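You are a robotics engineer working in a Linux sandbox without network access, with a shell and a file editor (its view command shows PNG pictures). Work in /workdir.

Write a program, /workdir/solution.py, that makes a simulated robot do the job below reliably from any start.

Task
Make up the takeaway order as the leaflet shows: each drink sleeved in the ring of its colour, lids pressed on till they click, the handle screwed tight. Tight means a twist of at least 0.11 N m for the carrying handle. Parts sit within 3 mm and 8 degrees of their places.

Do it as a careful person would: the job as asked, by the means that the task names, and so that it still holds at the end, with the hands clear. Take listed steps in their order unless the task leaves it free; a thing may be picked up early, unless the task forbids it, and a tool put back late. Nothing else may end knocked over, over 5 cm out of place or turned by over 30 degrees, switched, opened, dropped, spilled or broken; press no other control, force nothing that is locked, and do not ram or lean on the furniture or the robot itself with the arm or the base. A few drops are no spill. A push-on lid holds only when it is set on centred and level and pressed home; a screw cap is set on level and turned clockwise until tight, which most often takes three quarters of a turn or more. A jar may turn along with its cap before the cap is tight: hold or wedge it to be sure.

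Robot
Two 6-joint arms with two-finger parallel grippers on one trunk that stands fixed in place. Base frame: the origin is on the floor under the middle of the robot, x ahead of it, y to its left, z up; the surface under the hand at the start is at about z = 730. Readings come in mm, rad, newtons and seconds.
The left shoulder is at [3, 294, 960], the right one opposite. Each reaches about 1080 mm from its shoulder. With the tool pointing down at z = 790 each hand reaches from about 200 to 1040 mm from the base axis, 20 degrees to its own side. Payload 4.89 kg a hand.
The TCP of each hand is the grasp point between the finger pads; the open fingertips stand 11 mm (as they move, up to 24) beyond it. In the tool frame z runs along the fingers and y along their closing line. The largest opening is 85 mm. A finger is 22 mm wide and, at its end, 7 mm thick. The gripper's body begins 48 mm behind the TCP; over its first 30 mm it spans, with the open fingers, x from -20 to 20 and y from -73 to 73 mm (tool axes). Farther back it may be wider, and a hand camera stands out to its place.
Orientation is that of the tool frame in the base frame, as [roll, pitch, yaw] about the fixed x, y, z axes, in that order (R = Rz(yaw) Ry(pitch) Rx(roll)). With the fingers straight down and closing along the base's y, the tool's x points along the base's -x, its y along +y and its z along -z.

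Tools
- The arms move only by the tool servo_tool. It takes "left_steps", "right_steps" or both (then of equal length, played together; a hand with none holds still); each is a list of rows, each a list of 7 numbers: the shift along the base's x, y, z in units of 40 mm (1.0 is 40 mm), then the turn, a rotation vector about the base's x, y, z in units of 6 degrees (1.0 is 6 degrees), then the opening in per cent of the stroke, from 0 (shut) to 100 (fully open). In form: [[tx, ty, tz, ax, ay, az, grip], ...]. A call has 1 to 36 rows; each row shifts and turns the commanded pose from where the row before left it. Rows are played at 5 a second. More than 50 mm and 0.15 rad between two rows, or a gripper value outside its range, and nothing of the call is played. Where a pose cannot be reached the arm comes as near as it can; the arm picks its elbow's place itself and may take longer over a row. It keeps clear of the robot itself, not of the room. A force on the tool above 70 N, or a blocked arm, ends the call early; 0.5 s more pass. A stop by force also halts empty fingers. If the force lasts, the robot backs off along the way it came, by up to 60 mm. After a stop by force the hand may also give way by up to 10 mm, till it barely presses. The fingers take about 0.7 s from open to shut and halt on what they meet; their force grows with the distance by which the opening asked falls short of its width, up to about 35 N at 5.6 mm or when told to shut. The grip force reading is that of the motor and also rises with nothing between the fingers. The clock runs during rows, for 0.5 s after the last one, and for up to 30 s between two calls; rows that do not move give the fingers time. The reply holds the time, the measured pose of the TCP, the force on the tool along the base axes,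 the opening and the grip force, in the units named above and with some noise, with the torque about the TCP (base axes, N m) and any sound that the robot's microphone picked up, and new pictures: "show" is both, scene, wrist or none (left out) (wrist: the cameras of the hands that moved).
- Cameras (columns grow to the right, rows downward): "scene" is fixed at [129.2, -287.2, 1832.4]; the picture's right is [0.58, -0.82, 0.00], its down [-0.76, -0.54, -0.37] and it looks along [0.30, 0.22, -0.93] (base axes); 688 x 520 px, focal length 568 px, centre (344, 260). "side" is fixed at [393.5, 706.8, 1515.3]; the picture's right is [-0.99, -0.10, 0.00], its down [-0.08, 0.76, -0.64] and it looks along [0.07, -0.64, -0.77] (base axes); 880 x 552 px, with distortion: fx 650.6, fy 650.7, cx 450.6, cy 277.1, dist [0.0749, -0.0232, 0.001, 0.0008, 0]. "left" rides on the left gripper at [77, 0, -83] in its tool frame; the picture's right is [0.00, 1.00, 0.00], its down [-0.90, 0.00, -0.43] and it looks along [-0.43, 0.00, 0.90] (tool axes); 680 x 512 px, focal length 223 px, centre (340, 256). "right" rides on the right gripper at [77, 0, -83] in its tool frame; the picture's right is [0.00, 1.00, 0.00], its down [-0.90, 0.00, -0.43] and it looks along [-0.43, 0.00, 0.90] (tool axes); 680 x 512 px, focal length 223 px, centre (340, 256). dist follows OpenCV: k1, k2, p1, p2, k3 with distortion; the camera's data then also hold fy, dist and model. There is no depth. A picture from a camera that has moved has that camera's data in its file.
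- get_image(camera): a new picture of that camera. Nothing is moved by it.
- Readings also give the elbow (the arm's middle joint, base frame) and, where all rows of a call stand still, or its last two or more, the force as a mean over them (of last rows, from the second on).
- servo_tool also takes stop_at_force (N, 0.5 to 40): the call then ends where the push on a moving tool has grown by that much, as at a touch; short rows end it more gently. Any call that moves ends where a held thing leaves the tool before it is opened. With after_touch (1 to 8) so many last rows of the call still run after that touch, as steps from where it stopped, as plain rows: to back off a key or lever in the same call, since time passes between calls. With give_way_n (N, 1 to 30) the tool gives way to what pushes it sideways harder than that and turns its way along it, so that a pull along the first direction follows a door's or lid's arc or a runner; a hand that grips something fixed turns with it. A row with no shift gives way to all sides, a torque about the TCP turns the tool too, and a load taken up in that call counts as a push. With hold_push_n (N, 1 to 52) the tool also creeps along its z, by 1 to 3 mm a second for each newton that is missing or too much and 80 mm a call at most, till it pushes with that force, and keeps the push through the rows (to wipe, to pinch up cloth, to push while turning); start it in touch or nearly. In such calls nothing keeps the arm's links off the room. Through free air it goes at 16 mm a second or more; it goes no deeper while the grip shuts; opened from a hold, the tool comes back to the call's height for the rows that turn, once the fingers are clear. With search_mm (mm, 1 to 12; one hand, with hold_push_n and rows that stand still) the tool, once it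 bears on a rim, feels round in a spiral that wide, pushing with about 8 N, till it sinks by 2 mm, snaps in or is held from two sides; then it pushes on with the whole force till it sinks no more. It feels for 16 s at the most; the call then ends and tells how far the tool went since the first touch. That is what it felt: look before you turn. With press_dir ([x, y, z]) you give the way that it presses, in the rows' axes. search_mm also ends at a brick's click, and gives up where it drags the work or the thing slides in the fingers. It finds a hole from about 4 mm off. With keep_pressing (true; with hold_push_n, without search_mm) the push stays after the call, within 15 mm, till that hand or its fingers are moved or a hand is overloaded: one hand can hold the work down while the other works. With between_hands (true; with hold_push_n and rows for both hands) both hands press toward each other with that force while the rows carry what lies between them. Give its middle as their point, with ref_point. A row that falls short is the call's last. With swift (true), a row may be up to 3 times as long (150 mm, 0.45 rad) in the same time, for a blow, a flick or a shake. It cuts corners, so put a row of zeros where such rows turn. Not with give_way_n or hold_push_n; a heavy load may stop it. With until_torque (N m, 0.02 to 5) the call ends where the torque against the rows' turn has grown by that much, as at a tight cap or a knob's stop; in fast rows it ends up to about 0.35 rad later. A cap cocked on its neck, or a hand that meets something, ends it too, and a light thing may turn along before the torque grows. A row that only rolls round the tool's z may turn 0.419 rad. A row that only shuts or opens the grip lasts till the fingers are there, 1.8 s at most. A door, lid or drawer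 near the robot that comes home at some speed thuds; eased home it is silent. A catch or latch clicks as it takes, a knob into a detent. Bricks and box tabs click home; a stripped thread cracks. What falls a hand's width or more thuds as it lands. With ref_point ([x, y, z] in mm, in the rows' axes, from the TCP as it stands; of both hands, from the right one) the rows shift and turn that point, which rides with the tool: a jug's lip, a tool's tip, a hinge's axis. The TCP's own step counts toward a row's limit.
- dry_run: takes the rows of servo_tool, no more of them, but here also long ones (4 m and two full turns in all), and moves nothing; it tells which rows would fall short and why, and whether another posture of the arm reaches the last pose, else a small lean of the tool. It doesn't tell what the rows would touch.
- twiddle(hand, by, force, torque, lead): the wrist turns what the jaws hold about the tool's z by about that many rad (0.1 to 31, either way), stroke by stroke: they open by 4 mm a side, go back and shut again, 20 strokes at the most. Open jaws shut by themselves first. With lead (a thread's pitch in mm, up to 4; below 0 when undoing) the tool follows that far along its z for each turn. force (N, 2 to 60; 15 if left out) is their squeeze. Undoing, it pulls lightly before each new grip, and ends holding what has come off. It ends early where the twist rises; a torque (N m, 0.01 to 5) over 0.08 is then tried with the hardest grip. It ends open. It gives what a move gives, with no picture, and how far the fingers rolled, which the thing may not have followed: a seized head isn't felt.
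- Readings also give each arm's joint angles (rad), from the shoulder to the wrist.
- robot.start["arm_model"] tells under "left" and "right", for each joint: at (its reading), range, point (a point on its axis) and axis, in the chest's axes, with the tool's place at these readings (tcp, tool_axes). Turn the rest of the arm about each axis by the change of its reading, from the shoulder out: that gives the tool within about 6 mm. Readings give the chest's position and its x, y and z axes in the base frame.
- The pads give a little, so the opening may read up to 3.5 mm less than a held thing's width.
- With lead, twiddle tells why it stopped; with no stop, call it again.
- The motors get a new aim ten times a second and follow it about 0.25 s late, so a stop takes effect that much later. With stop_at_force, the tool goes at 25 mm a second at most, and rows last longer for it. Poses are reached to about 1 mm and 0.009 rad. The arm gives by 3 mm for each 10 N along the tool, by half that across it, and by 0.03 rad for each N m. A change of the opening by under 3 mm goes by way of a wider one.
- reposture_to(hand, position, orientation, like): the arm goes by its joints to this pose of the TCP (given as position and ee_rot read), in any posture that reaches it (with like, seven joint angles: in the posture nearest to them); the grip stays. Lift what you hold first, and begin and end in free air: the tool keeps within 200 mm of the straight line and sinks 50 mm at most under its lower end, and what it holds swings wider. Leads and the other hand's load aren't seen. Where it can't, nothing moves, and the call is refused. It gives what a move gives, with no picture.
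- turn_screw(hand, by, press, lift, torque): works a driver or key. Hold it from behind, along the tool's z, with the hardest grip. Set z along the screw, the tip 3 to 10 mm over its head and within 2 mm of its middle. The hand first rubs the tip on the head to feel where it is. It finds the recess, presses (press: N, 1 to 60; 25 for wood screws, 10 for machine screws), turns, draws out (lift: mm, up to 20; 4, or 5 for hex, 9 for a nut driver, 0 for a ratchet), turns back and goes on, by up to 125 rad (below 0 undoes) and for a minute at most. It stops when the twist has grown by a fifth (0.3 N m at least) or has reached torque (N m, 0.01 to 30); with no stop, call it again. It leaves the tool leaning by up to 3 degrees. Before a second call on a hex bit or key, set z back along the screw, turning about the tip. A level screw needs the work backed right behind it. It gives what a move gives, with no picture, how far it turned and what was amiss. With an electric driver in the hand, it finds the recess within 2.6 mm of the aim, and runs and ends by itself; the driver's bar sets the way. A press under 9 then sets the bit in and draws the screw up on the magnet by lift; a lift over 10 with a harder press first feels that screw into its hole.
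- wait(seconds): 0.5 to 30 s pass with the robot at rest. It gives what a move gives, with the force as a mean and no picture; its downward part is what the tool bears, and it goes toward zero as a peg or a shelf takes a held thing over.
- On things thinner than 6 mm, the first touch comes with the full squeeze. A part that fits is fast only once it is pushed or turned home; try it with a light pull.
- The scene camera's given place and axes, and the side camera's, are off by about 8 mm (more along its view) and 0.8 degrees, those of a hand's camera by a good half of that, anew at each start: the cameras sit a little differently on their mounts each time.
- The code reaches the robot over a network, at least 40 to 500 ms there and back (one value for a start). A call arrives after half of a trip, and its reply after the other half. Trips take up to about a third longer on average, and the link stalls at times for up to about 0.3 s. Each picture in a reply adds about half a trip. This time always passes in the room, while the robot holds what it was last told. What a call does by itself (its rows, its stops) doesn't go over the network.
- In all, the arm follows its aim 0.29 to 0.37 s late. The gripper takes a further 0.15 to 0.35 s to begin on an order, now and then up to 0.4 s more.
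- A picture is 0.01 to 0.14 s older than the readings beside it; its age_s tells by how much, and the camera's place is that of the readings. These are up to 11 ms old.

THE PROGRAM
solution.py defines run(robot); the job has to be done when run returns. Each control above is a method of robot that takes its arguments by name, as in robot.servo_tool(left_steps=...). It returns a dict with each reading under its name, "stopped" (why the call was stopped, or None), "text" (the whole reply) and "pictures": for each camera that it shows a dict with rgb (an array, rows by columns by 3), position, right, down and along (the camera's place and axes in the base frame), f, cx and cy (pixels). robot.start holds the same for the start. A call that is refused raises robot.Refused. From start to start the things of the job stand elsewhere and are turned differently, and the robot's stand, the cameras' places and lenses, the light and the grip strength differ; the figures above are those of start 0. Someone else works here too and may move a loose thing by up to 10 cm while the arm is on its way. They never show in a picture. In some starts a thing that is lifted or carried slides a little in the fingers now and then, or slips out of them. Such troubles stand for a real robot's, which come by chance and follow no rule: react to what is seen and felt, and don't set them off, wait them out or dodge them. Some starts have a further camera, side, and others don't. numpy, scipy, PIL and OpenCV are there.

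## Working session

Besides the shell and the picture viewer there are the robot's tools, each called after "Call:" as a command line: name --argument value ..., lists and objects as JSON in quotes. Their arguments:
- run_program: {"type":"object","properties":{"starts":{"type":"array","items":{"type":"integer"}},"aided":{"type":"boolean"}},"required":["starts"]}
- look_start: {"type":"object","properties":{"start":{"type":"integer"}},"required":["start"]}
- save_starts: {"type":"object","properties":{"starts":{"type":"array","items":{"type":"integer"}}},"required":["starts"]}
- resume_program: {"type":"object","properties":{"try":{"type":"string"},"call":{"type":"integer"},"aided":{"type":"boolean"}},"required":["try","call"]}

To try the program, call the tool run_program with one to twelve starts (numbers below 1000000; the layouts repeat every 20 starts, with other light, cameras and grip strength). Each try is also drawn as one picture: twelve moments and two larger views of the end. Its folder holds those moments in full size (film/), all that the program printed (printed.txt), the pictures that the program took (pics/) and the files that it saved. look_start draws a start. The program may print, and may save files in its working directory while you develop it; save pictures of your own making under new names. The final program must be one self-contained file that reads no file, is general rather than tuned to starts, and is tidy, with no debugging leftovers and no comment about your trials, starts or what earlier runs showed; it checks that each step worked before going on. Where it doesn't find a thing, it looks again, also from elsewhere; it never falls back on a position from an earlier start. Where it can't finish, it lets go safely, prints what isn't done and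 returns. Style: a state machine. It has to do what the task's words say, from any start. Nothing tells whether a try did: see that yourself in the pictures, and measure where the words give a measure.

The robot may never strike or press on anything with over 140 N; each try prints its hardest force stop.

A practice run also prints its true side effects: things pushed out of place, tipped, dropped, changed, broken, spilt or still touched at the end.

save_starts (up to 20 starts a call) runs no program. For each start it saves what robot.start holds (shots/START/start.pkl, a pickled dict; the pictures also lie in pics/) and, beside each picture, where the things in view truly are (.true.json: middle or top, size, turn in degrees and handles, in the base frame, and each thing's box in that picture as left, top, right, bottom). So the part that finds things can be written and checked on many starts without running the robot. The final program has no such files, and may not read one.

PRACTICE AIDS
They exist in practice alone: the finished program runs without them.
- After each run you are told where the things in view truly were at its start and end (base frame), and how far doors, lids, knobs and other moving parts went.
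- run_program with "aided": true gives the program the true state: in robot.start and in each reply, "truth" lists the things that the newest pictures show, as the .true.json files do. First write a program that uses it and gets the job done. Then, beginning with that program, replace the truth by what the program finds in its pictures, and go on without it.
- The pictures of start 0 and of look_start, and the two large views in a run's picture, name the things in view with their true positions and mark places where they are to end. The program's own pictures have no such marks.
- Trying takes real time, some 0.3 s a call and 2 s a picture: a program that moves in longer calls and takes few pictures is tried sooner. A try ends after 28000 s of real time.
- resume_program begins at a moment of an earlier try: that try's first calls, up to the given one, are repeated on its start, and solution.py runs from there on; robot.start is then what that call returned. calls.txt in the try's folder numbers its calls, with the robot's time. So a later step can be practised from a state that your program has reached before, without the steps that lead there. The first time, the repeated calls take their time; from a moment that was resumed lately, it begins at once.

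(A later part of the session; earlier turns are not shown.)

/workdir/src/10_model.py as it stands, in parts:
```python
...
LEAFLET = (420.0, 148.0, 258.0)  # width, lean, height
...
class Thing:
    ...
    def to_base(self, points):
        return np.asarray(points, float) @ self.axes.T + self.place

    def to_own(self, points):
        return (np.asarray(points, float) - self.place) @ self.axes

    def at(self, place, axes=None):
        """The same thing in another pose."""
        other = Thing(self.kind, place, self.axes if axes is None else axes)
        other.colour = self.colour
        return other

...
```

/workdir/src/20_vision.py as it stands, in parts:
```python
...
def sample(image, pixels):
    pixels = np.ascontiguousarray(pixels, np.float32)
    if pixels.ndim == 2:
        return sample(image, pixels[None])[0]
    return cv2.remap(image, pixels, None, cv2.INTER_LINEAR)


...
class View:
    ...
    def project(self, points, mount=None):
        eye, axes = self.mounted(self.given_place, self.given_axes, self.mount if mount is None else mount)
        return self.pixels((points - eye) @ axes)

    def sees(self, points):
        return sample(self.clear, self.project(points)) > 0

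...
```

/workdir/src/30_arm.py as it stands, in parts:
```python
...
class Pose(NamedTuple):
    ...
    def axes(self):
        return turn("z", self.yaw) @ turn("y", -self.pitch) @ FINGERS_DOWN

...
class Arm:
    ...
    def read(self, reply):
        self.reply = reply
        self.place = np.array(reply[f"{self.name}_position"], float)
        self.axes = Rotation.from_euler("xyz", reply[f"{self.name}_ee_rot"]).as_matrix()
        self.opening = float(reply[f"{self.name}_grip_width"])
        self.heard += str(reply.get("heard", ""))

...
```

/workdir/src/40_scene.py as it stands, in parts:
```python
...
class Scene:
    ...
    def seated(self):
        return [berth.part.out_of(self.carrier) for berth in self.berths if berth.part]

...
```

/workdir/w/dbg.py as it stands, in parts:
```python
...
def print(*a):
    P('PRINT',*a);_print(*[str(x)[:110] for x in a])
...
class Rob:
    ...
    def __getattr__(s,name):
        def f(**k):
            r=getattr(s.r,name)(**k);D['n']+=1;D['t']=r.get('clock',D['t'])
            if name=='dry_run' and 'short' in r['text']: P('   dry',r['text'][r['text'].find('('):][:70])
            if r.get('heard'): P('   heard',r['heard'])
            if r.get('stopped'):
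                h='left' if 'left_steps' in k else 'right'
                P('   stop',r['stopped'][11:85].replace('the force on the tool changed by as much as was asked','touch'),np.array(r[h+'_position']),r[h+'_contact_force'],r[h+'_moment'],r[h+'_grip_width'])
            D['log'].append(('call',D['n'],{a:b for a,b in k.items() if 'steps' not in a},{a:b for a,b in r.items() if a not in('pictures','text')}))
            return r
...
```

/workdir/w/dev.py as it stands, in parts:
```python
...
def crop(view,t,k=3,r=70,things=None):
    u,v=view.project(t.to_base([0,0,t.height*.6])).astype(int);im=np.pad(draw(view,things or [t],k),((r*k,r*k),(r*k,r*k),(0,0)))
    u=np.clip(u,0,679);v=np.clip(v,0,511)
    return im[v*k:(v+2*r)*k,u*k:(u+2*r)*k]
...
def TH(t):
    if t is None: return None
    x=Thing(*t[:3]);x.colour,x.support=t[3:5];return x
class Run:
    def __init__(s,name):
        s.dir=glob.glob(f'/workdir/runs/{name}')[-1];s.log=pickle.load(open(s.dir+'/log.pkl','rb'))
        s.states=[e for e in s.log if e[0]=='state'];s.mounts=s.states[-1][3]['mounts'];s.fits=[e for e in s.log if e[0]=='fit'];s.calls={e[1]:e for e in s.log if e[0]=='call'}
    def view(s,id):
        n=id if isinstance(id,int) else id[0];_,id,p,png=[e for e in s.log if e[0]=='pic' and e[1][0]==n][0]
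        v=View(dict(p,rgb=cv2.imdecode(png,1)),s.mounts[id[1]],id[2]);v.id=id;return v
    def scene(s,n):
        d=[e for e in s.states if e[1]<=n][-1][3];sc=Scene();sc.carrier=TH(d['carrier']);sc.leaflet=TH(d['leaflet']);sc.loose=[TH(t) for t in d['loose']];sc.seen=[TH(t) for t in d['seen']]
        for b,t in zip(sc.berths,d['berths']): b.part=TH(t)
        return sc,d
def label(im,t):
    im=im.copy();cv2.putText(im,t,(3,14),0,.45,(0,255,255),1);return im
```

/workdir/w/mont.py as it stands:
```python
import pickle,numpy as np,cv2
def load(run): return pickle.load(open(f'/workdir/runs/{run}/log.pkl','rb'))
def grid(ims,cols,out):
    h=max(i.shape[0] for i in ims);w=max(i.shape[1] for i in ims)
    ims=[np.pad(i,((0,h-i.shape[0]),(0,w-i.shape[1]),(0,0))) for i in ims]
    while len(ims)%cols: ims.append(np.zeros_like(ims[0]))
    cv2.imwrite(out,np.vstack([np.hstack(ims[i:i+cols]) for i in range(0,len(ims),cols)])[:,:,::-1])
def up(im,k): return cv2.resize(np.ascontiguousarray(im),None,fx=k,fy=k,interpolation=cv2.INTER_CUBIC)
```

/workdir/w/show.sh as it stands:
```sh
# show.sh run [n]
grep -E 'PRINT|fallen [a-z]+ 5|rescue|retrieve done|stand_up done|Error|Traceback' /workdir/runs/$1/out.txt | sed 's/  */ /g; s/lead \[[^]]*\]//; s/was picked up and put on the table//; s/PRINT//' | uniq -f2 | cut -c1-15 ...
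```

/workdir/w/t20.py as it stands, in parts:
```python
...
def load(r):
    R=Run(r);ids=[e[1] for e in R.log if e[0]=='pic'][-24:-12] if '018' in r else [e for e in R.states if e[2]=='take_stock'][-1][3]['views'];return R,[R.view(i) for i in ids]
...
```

View /workdir/w/end_027.png

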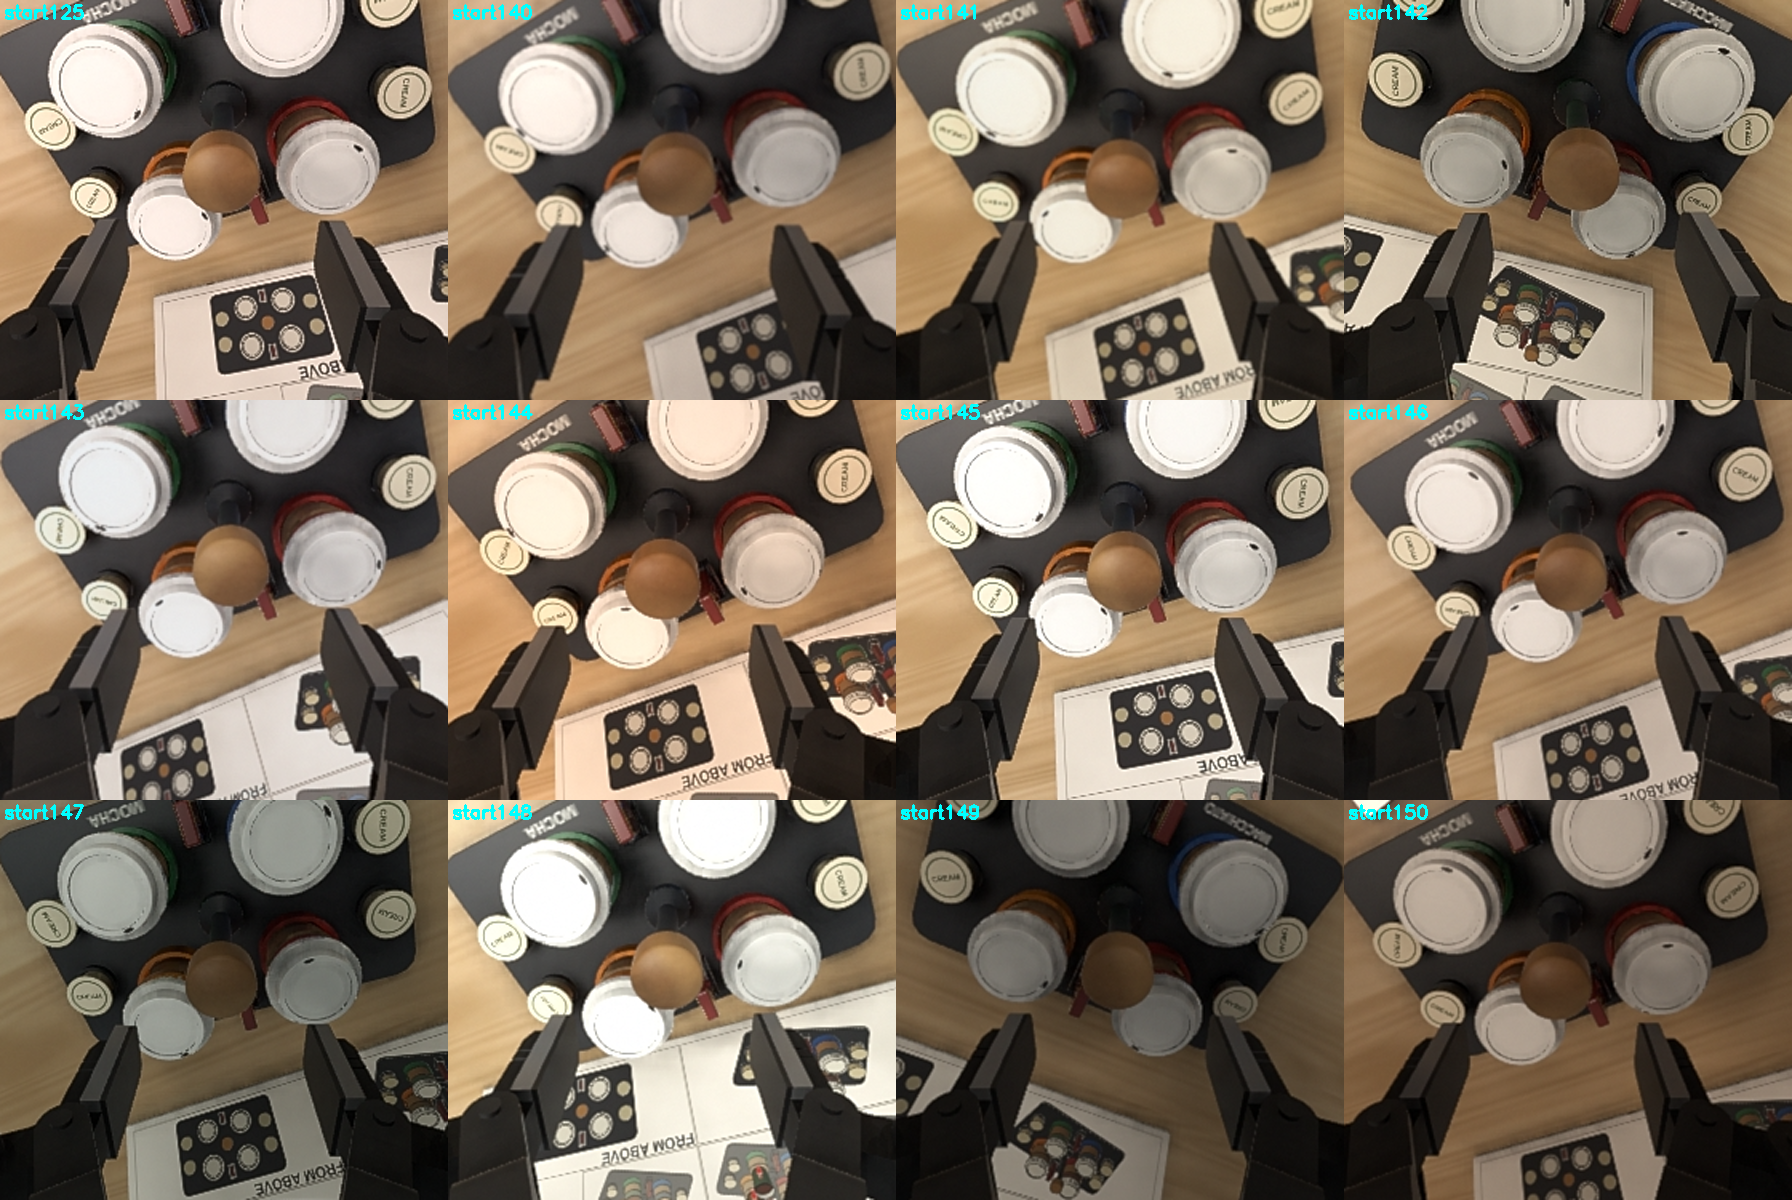

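```bash
cd /workdir; for s in 142 143 140 147; do echo == $s; awk '/===== .* handle/{f=1} f&&/torque|screw done|stop.*torque|sight handle|track_carrier/{print} /screw done/{c=1} c&&/verify done/{exit}' runs/027_start$s/out.txt | sed 's/  */ /g' | cut -c1-200; done; grep -n "torque" runs/027_start142/calls.txt | cut -c1-400 | tail -3
```

```text
== 142
[163 403] track_carrier carrier [744.2 69. 730. ] yaw -87.5 tilt 0.0 sup 1.00 d [ 0.3 -0.3 0. ] w 33.7
[165 405] track_carrier carrier [744. 69. 730.] yaw -87.5 tilt 0.0 sup 0.99 d [-0.2 0. 0. ] w 33.7
[177 427] torque 0.000 yaw -123.9 z 878.2
[179 430] track_carrier carrier [744.2 68.3 730. ] yaw -87.5 tilt 0.0 sup 0.96 d [ 0.3 -0.6 0. ] w 41.8
[190 460] torque 0.003 yaw -123.9 z 874.3
[192 463] track_carrier carrier [744.3 68.4 730. ] yaw -87.5 tilt 0.0 sup 0.96 d [0. 0. 0.] w 41.8
[201 492] torque 0.033 yaw -123.5 z 874.8
[203 495] track_carrier carrier [743.4 67.7 730. ] yaw -87.5 tilt 0.0 sup 0.97 d [-0.9 -0.7 0. ] w 41.5
[212 523] torque 0.003 yaw -123.8 z 874.1
[214 526] track_carrier carrier [743.7 67.7 730. ] yaw -87.5 tilt 0.0 sup 0.96 d [ 0.3 -0. 0. ] w 41.6
[219 541] stop row 5 (right hand): the torque grew by the amount asked; the commanded pos [743.4 67.7 874.5] [0.4, 0.1, 0.6] [0.03, -0.01, -0.11] 33.6
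[221 544] track_carrier carrier [743.7 67.4 730. ] yaw -87.5 tilt 0.0 sup 0.99 d [-0. -0.3 0. ] w 41.3
[224 554] stop row 12 (right hand): the torque grew by the amount asked; the commanded po [743.6 67.8 875.5] [-0.5, 0.6, 1.2] [0.0, 0.01, 0.02] 33.7
[224 554] screw done [743.6 67.8 875.5] yaw 17 pitch 0 w 33.7 33.8 
[227 559] sight handle [743.2 67.6 742. ] yaw -87.5 tilt 0.0 sup 0.89 d [-0.2 -0.4 12. ] w 42.6
[227 559] sight handle [743.1 67.5 741.7] yaw -87.5 tilt 0.1 sup 0.85 d [-0.1 -0.5 11.7] w 42.6
== 143
[172 375] track_carrier carrier [555.8 33.5 730. ] yaw -93.2 tilt 0.0 sup 0.99 d [-0.4 0.2 0. ] w 33.7
[174 377] track_carrier carrier [556.1 33.4 730. ] yaw -93.2 tilt 0.0 sup 0.99 d [ 0.3 -0.2 0. ] w 33.7
[181 392] torque 0.010 yaw -119.1 z 879.3
[183 396] track_carrier carrier [555.9 32.9 730. ] yaw -93.1 tilt 0.0 sup 0.97 d [-0.2 -0.5 0. ] w 42.7
[192 423] torque -0.020 yaw -119.5 z 874.0
[194 426] track_carrier carrier [555.3 33.8 730. ] yaw -93.1 tilt 0.0 sup 0.96 d [-0.6 1. 0. ] w 41.9
[203 454] torque -0.007 yaw -118.8 z 873.7
[205 456] track_carrier carrier [555.6 33.8 730. ] yaw -93.1 tilt 0.0 sup 0.97 d [ 0.3 -0. 0. ] w 41.9
[213 482] torque 0.000 yaw -119.2 z 874.3
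[215 485] track_carrier carrier [555.6 33.9 730. ] yaw -93.0 tilt 0.0 sup 0.97 d [0.1 0.1 0. ] w 42.5
[222 501] stop row 5 (right hand): the torque grew by the amount asked; the commanded pos [555.8 33.9 875.4] [0.7, -0.1, 0.2] [-0.01, -0.01, -0.16] 33.2
[224 504] track_carrier carrier [555.7 34.1 730. ] yaw -93.0 tilt 0.0 sup 0.98 d [0.1 0.2 0. ] w 41.3
[228 515] stop row 12 (right hand): the torque grew by the amount asked; the commanded po [556. 33.8 875.2] [-0.2, -0.3, -0.4] [0.02, -0.02, -0.02] 33.6
[228 515] screw done [556. 33.8 875.2] yaw 21 pitch 0 w 33.6 43.0 
[231 519] sight handle [555. 33.6 742. ] yaw -93.0 tilt 0.0 sup 0.80 d [ 0.4 -0.7 12. ] w 41.0
[231 519] sight handle [557.3 34.7 741.4] yaw -93.0 tilt 1.1 sup 0.82 d [-0.7 1.5 11.4] w 41.0
== 140
[475 1138] track_carrier carrier [605.2 -56.8 730. ] yaw -93.3 tilt 0.0 sup 0.99 d [-0.4 0.4 0. ] w 33.6
[477 1140] track_carrier carrier [605.3 -56.8 730. ] yaw -93.3 tilt 0.0 sup 0.97 d [0.1 0. 0. ] w 33.6
[489 1161] torque 0.023 yaw -128.3 z 879.0
[491 1164] track_carrier carrier [604.9 -58. 730. ] yaw -93.5 tilt 0.0 sup 0.96 d [-0.4 -1.2 0. ] w 41.0
[502 1193] torque 0.013 yaw -127.8 z 873.7
[504 1196] track_carrier carrier [604.7 -57.7 730. ] yaw -93.5 tilt 0.0 sup 0.96 d [-0.1 0.3 0. ] w 42.1
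[512 1222] torque 0.023 yaw -128.1 z 874.0
[514 1226] track_carrier carrier [605.1 -57.4 730. ] yaw -93.5 tilt 0.0 sup 0.97 d [0.3 0.2 0. ] w 41.2
[523 1253] torque 0.030 yaw -128.3 z 874.4
[525 1256] track_carrier carrier [605.1 -57.5 730. ] yaw -93.5 tilt 0.0 sup 0.96 d [ 0. -0.1 0. ] w 41.2
[530 1270] stop row 5 (right hand): the torque grew by the amount asked; the commanded pos [604.7 -57.5 874.7] [-0.8, -0.7, 0.6] [0.04, 0.03, -0.2] 33.5
[532 1273] track_carrier carrier [604.9 -57.5 730. ] yaw -93.5 tilt 0.0 sup 0.98 d [-0.1 0. 0. ] w 41.6
[535 1282] stop row 12 (right hand): the torque grew by the amount asked; the commanded po [605.3 -57.4 875. ] [0.0, -0.1, -0.4] [-0.03, -0.02, -0.05] 33.7
[535 1282] screw done [605.3 -57.4 875. ] yaw 12 pitch -0 w 33.7 39.8 
[538 1287] sight handle [604.5 -57.5 742. ] yaw -93.5 tilt 0.0 sup 0.77 d [ 0.1 -0.4 12. ] w 42.3
[538 1287] sight handle [605. -56.6 742.4] yaw -93.5 tilt 0.6 sup 0.80 d [-0.9 0. 12.4] w 42.3
== 147
[178 392] track_carrier carrier [711.7 -47.3 730. ] yaw -99.8 tilt 0.0 sup 0.98 d [ 0. -0.1 0. ] w 33.4
[180 394] track_carrier carrier [711.6 -47.1 730. ] yaw -99.8 tilt 0.0 sup 0.98 d [-0.1 0.2 0. ] w 33.4
[188 410] torque -0.003 yaw -131.0 z 878.6
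[190 412] track_carrier carrier [711.5 -47. 730. ] yaw -99.7 tilt 0.0 sup 0.96 d [-0.1 0.1 0. ] w 41.3
[201 440] torque 0.040 yaw -130.6 z 875.3
[203 443] track_carrier carrier [711.7 -47. 730. ] yaw -99.8 tilt 0.0 sup 0.97 d [0.2 0. 0. ] w 42.4
[214 472] torque -0.030 yaw -130.9 z 873.4
[216 474] track_carrier carrier [711.5 -46.9 730. ] yaw -99.8 tilt 0.0 sup 0.97 d [-0.2 0.1 0. ] w 41.8
[227 503] torque 0.017 yaw -130.4 z 874.3
[229 506] track_carrier carrier [711.7 -47.9 730. ] yaw -99.8 tilt 0.0 sup 0.97 d [ 0.2 -1. 0. ] w 42.5
[234 519] stop row 4 (right hand): the torque grew by the amount asked; the commanded pos [711.6 -48.2 874.6] [1.0, -0.6, 0.7] [0.02, 0.03, -0.18] 33.4
[236 522] track_carrier carrier [711.6 -47.7 730. ] yaw -99.8 tilt 0.0 sup 0.98 d [-0.1 0.2 0. ] w 41.4
[239 532] stop row 13 (right hand): the torque grew by the amount asked; the commanded po [712. -47.6 875.8] [-1.6, 1.0, 0.0] [0.01, 0.02, -0.06] 33.7
[239 532] screw done [712. -47.6 875.8] yaw 9 pitch -0 w 33.7 41.9 
[242 535] sight handle [711.3 -48. 742. ] yaw -99.8 tilt 0.0 sup 0.65 d [ 0.3 -0.2 12. ] w 42.5
[242 535] sight handle [713.3 -47.5 743. ] yaw -99.8 tilt 1.3 sup 0.83 d [-0.5 1.6 13. ] w 42.5
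```

```bash
cd /workdir; for d in runs/027_* runs/019_* runs/01[0-8]_*; do [ -f $d/out.txt ] && awk -v d=$d '/=====/{k=$5} /PRINT.*(left the tool|slipped out)/{print d,k,$5}' $d/out.txt; done | awk '{print $2}' | sed 's,/.*,,' | sort | uniq -c; sh w/show.sh 027_start140 40; sh w/show.sh 027_start147; grep -B12 -A3 "does not sit" runs/027_start147/out.txt | sed 's/  */ /g' | cut -c1-200
```

```text
      6 biscuit
      8 cup
      5 lid
      3 sleeve
[49 132]  In align: stopped in row 4 (right hand): the held thing left the tool; the commanded pose is now the measured one
[78 206] fallen biscuit 5  mid [565.7 -40.9 757.7] tilt 115 bottom 9.0 sup 0.83
[78 206] rescue right [550. -27.8 782. ] yaw 130 pitch 5 room 4.1 arm room 73 rest tilt 90
[83 234] retrieve done [549.8 -27.4 811.2] yaw 129 pitch 5 w 28.1 39.9 foot 68.4
[94 258]  A fallen biscuit .
[94 258] stand_up done [412.1 120.7 801. ] yaw 45 pitch -21 w 40.3 0.1 
[123 335] fallen biscuit 5  mid [393.1 100.1 734. ] tilt 90 bottom 0.0 sup 0.85
[124 335] rescue right [394.3 101.4 757.7] yaw 47 pitch 25 room 11.4 arm room 39 rest tilt 0
[130 365] retrieve done [394.6 101.4 787.4] yaw 47 pitch 25 w 25.7 39.7 foot 33.5
[143 370]  In stand_up: stopped in row 12 (right hand): the held thing left the tool; the commanded pose is now the measured one
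[171 442] fallen biscuit 5  mid [439.3 143. 734. ] tilt 90 bottom 0.0 sup 0.82
[172 442] rescue right [440.4 144.4 757.7] yaw 54 pitch 25 room 21.0 arm room 34 rest tilt 0
[180 472] retrieve done [440.1 144.9 787.4] yaw 54 pitch 25 w 25.9 40.0 foot 33.5
[201 501]  A fallen biscuit .
[201 501] stand_up done [430.6 109.3 798.5] yaw -26 pitch -65 w 39.4 0.0 
[256 632]  In align: stopped in row 4 (right hand): the held thing left the tool; the commanded pose is now the measured one
[285 704] fallen biscuit 5  mid [645.1 -60.1 760.6] tilt 115 bottom 8.2 sup 0.87
[286 704] rescue right [659.3 -60.3 783.8] yaw -3 pitch 30 room 4.9 arm room 14 rest tilt 90
[293 735] retrieve done [658.4 -60.5 814. ] yaw -3 pitch 30 w 10.1 39.7 foot 71.8
[302 758]  A fallen biscuit .
[302 758] stand_up done [ 696.2 -362.7 806.8] yaw 108 pitch 5 w 39.7 0.0 
[331 833] fallen biscuit 5  mid [ 703.3 -384.8 742.5] tilt 90 bottom 0.0 sup 0.86
[332 833] rescue right [ 702.8 -383.3 758. ] yaw 107 pitch 25 room 42.2 arm room 42 rest tilt 0
[337 861] retrieve done [ 702.6 -382.3 787.8] yaw 107 pitch 25 w 9.8 39.6 foot 42.6
[348 889]  A fallen biscuit .
[348 889] stand_up done [ 709.2 -367.3 797.9] yaw -27 pitch -65 w 39.5 0.0 
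[656 1540]  In carry: stopped in row 9 (right hand): the held thing left the tool; the commanded pose is now the measured one
[790 1815]  The order is made up.
[56 141]  In verify: the biscuit does not sit in its place
[352 754]  In take: stopped in row 3 (right hand): the held thing left the tool; the commanded pose is now the measured one
[500 1045]  The order is made up.
[47 125] check_hold biscuit [644.3 -37.4 878.3] yaw 80.2 tilt 0.3 sup 0.76 d [ 0.6 0.5 -0. ] w 10.2
[47 125] check_hold biscuit [644.9 -37.5 877.6] yaw 80.2 tilt 0.3 sup 0.86 d [0. 0.5 0.7] w 10.2
[47 125] carry done [644.4 -37.6 933.4] yaw -10 pitch 0 w 10.2 29.3 foot 147.6
[49 127] track_carrier carrier [712.7 -47.6 730. ] yaw -99.7 tilt 0.0 sup 0.98 d [ 0. -0.2 0. ] w 10.2
[49 127] check_hold biscuit [644.2 -34.6 764.4] yaw 80.2 tilt 0.2 sup 0.51 d [ 0.4 -0.1 -0. ] w 10.2
[49 127] check_hold biscuit [644.7 -33.9 765.7] yaw 80.2 tilt 0.2 sup 0.52 d [-0. 0.8 -1.3] w 10.2
[50 128] align done [643.4 -36.4 809.2] yaw -10 pitch 0 w 10.2 28.8 foot 23.4
[51 133] stop row 20 (right hand): touch [642.8 -35.4 792.3] [0.4, -0.9, 0.7] [0.03, 0.01, 0.01] 10.2
[51 133] insert done [642.8 -35.4 792.3] yaw -10 pitch 0 w 10.2 29.0 foot 6.5
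[53 136] release done [642.9 -35.5 837.1] yaw -10 pitch 0 w 17.9 0.1 
[54 136] sight biscuit [643. -35.9 737. ] yaw -99.2 tilt 0.0 sup 0.59 d [ 0.2 -0.7 7. ] w 17.9
[56 141] sight biscuit [644.3 -35. 737. ] yaw -99.5 tilt 0.0 sup 0.56 d [-0.9 0.4 7. ] w 17.9
[56 141] PRINT In verify: the biscuit does not sit in its place
[59 147] recover done [ 382. -498.3 1032.1] yaw -0 pitch 0 w 25.9 0.1 
[77 176] survey done [ 401.5 -451.3 1029.6] yaw 25 pitch 0 w 85.2 0.1 
[77 176] track_carrier carrier [712.8 -47.5 730. ] yaw -99.6 tilt 0.0 sup 0.95 d [0. 0.1 0. ] w 85.2
```

```bash
cd /workdir/w; cat > t34.py <<'EOF'
from dev import *
ims=[]
for r in sys.argv[1:]:
    R=Run(r);sc,d=R.scene(9999)
    n0=[e[1] for e in R.states if e[3]['berths'][0] and e[3]['berths'][1]][0]
    n1=[e[1] for e in R.states if e[3]['berths'][8]][0]
    ids=[e[1] for e in R.log if e[0]=='pic' and n0<e[1][0]<n1]
    V=[R.view(i) for i in ids]
    for b in sc.seated()[:2]:
        def q(v):
            e=b.to_own(v.eye);return abs(e[0])/(e@e)*v.sees(b.to_base([[0,0,30],[0,0,50]])).all()
        for v in sorted(V,key=q)[::-1][:2]: ims.append(label(crop(v,b,4,35,[b.at(b.place+500)]),r[9:]))
mont.grid(ims,4,'a.png')
EOF
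python3 t34.py 027_start140 027_start142 027_start143 027_start150
```

```text
(no output)
```

View /workdir/w/a.png

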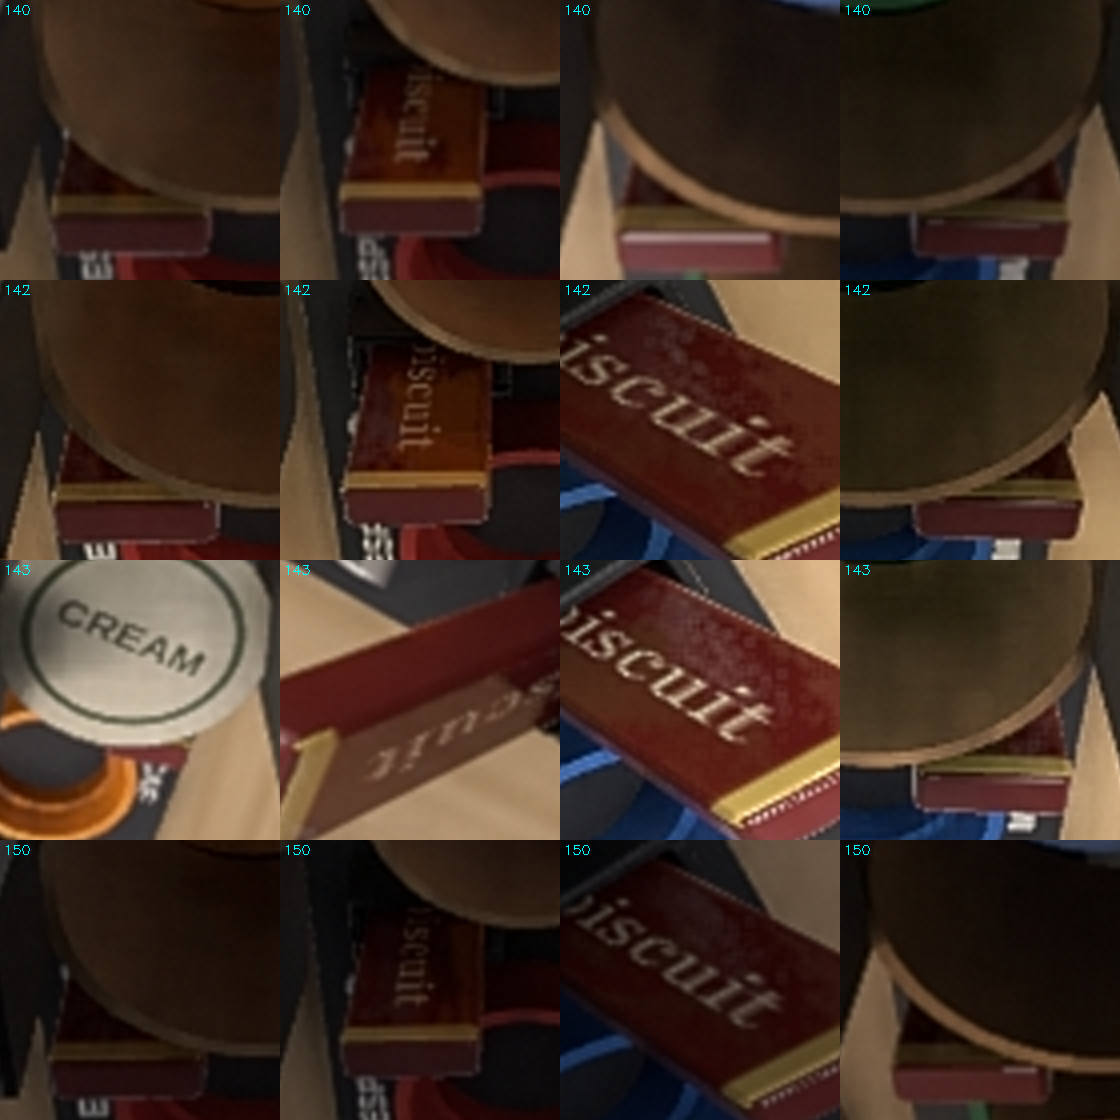

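```bash
cd /workdir/w; cat > t35.py <<'EOF'
from dev import *
import re
for r in sorted(glob.glob('/workdir/runs/027_*')+glob.glob('/workdir/runs/01[0-9]_*')+glob.glob('/workdir/runs/0[3-9]?_*')+glob.glob('/workdir/runs/02[89]_*')):
    if not os.path.exists(r+'/out.txt'): continue
    if len(sys.argv)>1 and sys.argv[1] not in r: continue
    L=open(r+'/out.txt').read().split('\n');k=None;log=None
    for i,l in enumerate(L):
        if '=====' in l: k=l.split()[3:5]
        if 'PRINT' in l and ('left the tool' in l or 'slipped out' in l):
            n=int(l[1:].split()[0])
            if log is None: log=pickle.load(open(r+'/log.pkl','rb'));C={e[1]:e for e in log if e[0]=='call'}
            c=C[n][3];nxt=[x for x in L[i+1:] if '=====' in x or 'fallen' in x][:1]
            print(r[-12:],n,k[1],l.split()[4],np.array(c[k[0]+'_position'])-[0,0,730],c.get('heard'),C.get(n+1,[0,0,0,{}])[3].get('heard'),'|',re.sub(' +',' ',nxt[0])[10:110] if nxt else '')
EOF
python3 t35.py; grep -il spil /workdir/runs/*/printed.txt /workdir/runs/*/calls.txt | head
```

```text
/012_start70 433 cup/red carry: [ 729.2 -256.4  228.2] thud None | ===== right cup/red [ 754.9 -310.7 730. ] yaw 0.0 tilt 0.0 sup 0.65 -> cup at the red ring None
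/012_start71 274 sleeve carry: [ 673.4 -382.8  197.2] thud None | ===== right sleeve [ 641.2 -433.6 730. ] yaw 0.0 tilt 0.0 sup 0.82 -> sleeve at the orange ring None
/012_start71 375 cup/blue carry: [644.6 504.7  98.2] None None | ===== left cup/blue [648.2 501.5 730. ] yaw 0.0 tilt 0.0 sup 0.81 -> cup at the blue ring None
/012_start71 578 lid carry: [514.1 366.2 189.5] thud None |  ===== left lid [508.6 375. 730. ] yaw 0.0 tilt 0.0 sup 0.84 -> lid at the red ring None
/012_start71 611 lid carry: [507.4 375.3 102.3] thud None |  ===== left lid [510.8 383.6 730. ] yaw 0.0 tilt 0.0 sup 0.78 -> lid at the red ring None
/012_start78 381 cup/blue carry: [771.3 246.1 225.4] thud None | ===== left cup/blue [850.8 349.7 730. ] yaw 0.0 tilt 0.0 sup 0.95 -> cup at the blue ring None
/019_start86 234 sleeve carry: [ 791.  -267.1  197.8] thud None | ===== right sleeve [ 844.8 -276.8 730. ] yaw 0.0 tilt 0.0 sup 0.77 -> sleeve at the orange ring None
/019_start93 410 lid take: [ 553.7 -306.8   57. ] None None | ===== right lid [ 553.8 -306.1 730. ] yaw 0.0 tilt 0.0 sup 0.91 -> lid at the orange ring None
/019_start94 321 cup/green carry: [ 601.3 -137.3  227. ] None None | ===== right cup/green [ 593.7 -115.2 730. ] yaw 0.0 tilt 0.0 sup 0.86 -> cup at the green ring None
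/019_start96 68 biscuit carry: [635.8  -6.6 202.9] thud None | 
027_start125 392 lid carry: [ 558.9 -247.3  185.3] thud None | ===== right lid [ 535.3 -322.7 730. ] yaw 0.0 tilt 0.0 sup 0.86 -> lid at the orange ring None
027_start140 49 biscuit align: [536.7 -53.8  89.8] thud None | allen biscuit 4 lead [562. -42. 756.] mid [566. -41. 757.3] tilt 116 bottom 10.0 sup 0.82
027_start140 143 biscuit stand_up: [403.9 103.  194.6] thud None | fallen biscuit 4 lead [438. 138. 732.] mid [441.4 145.7 734. ] tilt 90 bottom 0.0 sup 0.82
027_start140 256 biscuit align: [675.2 -61.1  88.1] None None | fallen biscuit 4 lead [650. -62. 768.] mid [645.1 -59.9 760.1] tilt 114 bottom 8.0 sup 0.85
027_start140 656 cup/red carry: [ 601.4 -493.6  226. ] thud None |  ===== right cup/red [ 583. -544.5 730. ] yaw 0.0 tilt 0.0 sup 0.87 -> cup at the red ring None
027_start141 475 lid carry: [639.2 280.7 186.3] thud None | fallen lid 4 lead [682. 326. 744.] mid [687. 323.4 738. ] tilt 180 bottom 0.0 sup 0.77
027_start143 69 biscuit align: [625.   28.7  86.5] None None | ==== left pot [569. 241.6 730. ] yaw 0.0 tilt 0.0 sup 0.94 -> cream pot in well 4 None
027_start143 303 cup/blue carry: [515.4 339.  227. ] thud None | ===== left cup/blue [519.1 364.5 730. ] yaw 0.0 tilt 0.0 sup 0.89 -> cup at the blue ring None
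027_start143 331 cup/blue carry: [511.5 112.5 226.4] thud None | ===== left cup/blue [508.3 246.4 730. ] yaw 0.0 tilt 0.0 sup 0.90 -> cup at the blue ring None
027_start145 230 sleeve take: [ 555.5 -150.9   68.6] None None | ===== right sleeve [ 555.7 -152.6 730. ] yaw 0.0 tilt 0.0 sup 0.75 -> sleeve at the green ring None
027_start147 352 cup/green take: [ 735.4 -513.3   97.1] None None | ===== right cup/green [ 734.2 -515.8 730. ] yaw 0.0 tilt 0.0 sup 0.71 -> cup at the green ring None
027_start150 66 biscuit align: [741.8  22.2  87.3] None None | ==== left pot [551.2 431.1 730. ] yaw 0.0 tilt 0.0 sup 0.97 -> cream pot in well 3 None
```

```bash
cd /workdir/w; sh show.sh 026_start133 60 | tail -22; cat > t36.py <<'EOF'
from dev import *
R=Run('026_start133');ims=[]
for e in R.fits:
    if e[2] in('approach','fallen') and e[5][0]=='cup' and e[5][4]>.6 and len(e[3])!=4:
        t=TH(e[5]);ims.append(label(crop(R.view(e[3][1 if e[2]=='fallen' else 0]),t,2,70,[t.at(t.place+500)]),'%d %s %s'%(e[1],e[2],t.colour)))
R=Run('027_start140');sc,d=R.scene(9999)
ids=[e[3][0] for e in R.fits if e[2]=='sight' and e[4][0] in('pot',)][::2]
for b in sc.seated()[:2]:
    V=[R.view(i) for i in ids]
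    def q(v):
        e=b.to_own(v.eye);return abs(e[0])/(e@e)*v.sees(b.to_base([[0,0,30],[0,0,50]])).all()
    for v in sorted(V,key=q)[::-1][:2]: ims.append(label(crop(v,b,4,35,[b.at(b.place+500)]),'140'))
mont.grid(ims,6,'a.png')
EOF
python3 t36.py
```

```text
[712 1711]  In search: a cup is not in sight
[759 1855] fallen cup 5  mid [ 622.5 -136.9 785.9] tilt 85 bottom 29.5 sup 0.64
[759 1855]  In search: a cup is not in sight
[786 1944] fallen cup 5  mid [ 622.5 -137.2 785.8] tilt 84 bottom 29.7 sup 0.62
[792 1989] fallen cup 5  mid [639.7 33.7 768.9] tilt 180 bottom 6.0 sup 0.32
[792 1989]  In search: a cup is not in sight
[819 2062] fallen cup 5  mid [ 622.4 -137.1 786. ] tilt 85 bottom 29.8 sup 0.63
[819 2062]  In search: a cup is not in sight
[846 2152] fallen cup 5  mid [ 622.5 -137.2 785.7] tilt 85 bottom 29.5 sup 0.64
[846 2152] rescue right [ 621.8 -139.8 795.5] yaw 75 pitch 15 room 15.3 arm room 65 rest tilt 5
[852 2178] retrieve done [ 620.8 -140.3 823.9] yaw 75 pitch 15 w 52.4 23.3 foot 81.8
[862 2204]  A fallen cup .
[862 2204] stand_up done [ 775.6 -229.6 815. ] yaw -50 pitch -65 w 71.0 0.1 
[909 2302]  In carry: DROP cup 10/19 [ 673 -110 955]
[937 2366] fallen cup 5  mid [ 763.9 -173.7 755.3] tilt 83 bottom 0.0 sup 0.87
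[938 2366] rescue right [ 768. -174.8 764.5] yaw -15 pitch -25 room 16.4 arm room 16 rest tilt 3
[945 2395] retrieve done [ 768.1 -174.5 794.1] yaw -15 pitch -25 w 52.3 24.0 foot 50.6
[956 2424]  A fallen cup .
[956 2424] stand_up done [ 775. -231.3 816. ] yaw 135 pitch 55 w 71.6 0.0 
[1027 2569]  In carry: DROP cup 14/22 [532 87 957]
[1142 2813]  In carry: DROP lid 12/21 [ 527 -159 916]
[1192 2913]  The order is made up.
```

View /workdir/w/a.png

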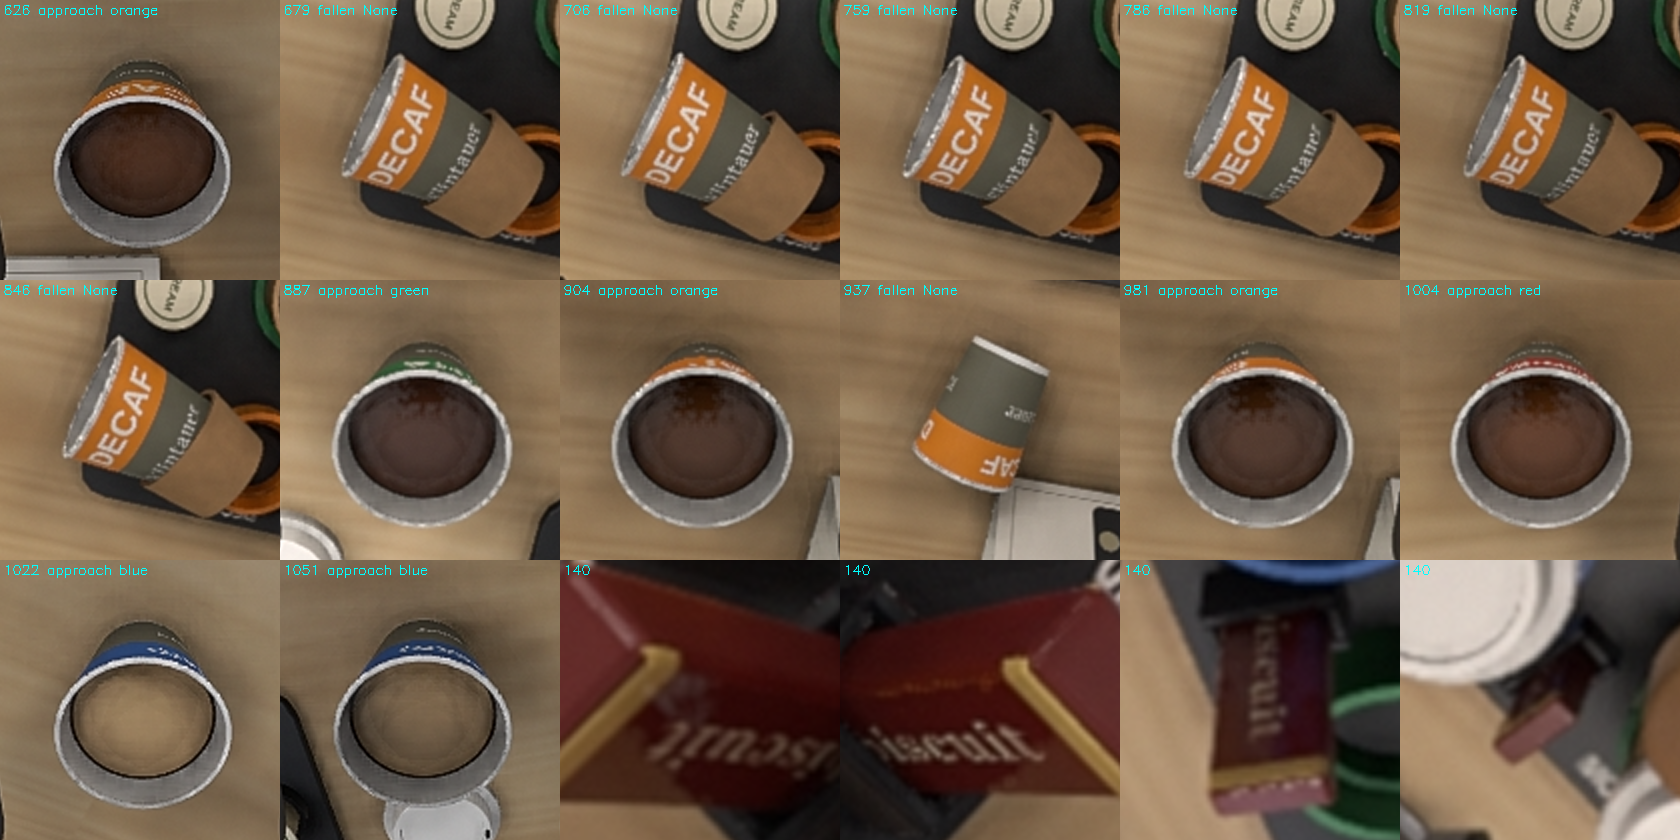

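```bash
cd /workdir/w; cat > t37.py <<'EOF'
from dev import *
ims=[];seen=set()
for r in sorted(glob.glob('/workdir/runs/027_*'))+sorted(glob.glob('/workdir/runs/02[26]_*'))+sorted(glob.glob('/workdir/runs/01[29]_*')):
    k=int(r.split('start')[-1])%20
    if k in seen: continue
    try:
        R=Run(r.split('/')[-1]);sc,d=R.scene(9999);L=sc.leaflet
        ids=[e[1] for e in R.log if e[0]=='pic'][:12];V=[R.view(i) for i in ids]
    except Exception as ex: print(r,ex);continue
    seen.add(k)
    z,y=np.mgrid[258:0:-258/310,210:-210:-420/440]
    G=L.to_base(np.dstack([z*LEAFLET[1]/LEAFLET[2],y,z]));n=L.axes@np.array([-258,0,148])/297
    def q(v):
        e=v.eye-G;return v.sees(G)*(e@n)/np.linalg.norm(e,axis=2)**3/np.maximum(.2,(-e@v.given_axes[:,2])/np.linalg.norm(e,axis=2))**2
    Q=np.array([q(v) for v in V]);C=np.array([sample(v.rgb,v.project(G)) for v in V])
    im=np.take_along_axis(C,Q.argmax(0)[None,...,None],0)[0]*(Q.max(0)>0)[...,None]
    ims.append(label(np.clip(im*(230/np.percentile(im,95)),0,255).astype(np.uint8),'%d'%k))
print(sorted(seen));mont.grid(ims,4,'a.png')
EOF
python3 t37.py; ls ../shots | tr '\n' ' '; ls ../shots/1 ../shots/1/pics
```

```text
[0, 1, 2, 3, 4, 5, 6, 7, 8, 9, 10, 11, 12, 13, 14, 15, 16, 17, 18, 19]
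0 1 10 11 12 13 14 15 16 17 18 19 2 3 4 5 6 7 8 9 ../shots/1:
pics
start.pkl

../shots/1/pics:
000_left.json
000_left.png
000_left.true.json
000_right.json
000_right.png
000_right.true.json
000_scene.json
000_scene.png
000_scene.true.json
000_side.json
000_side.png
000_side.true.json
```

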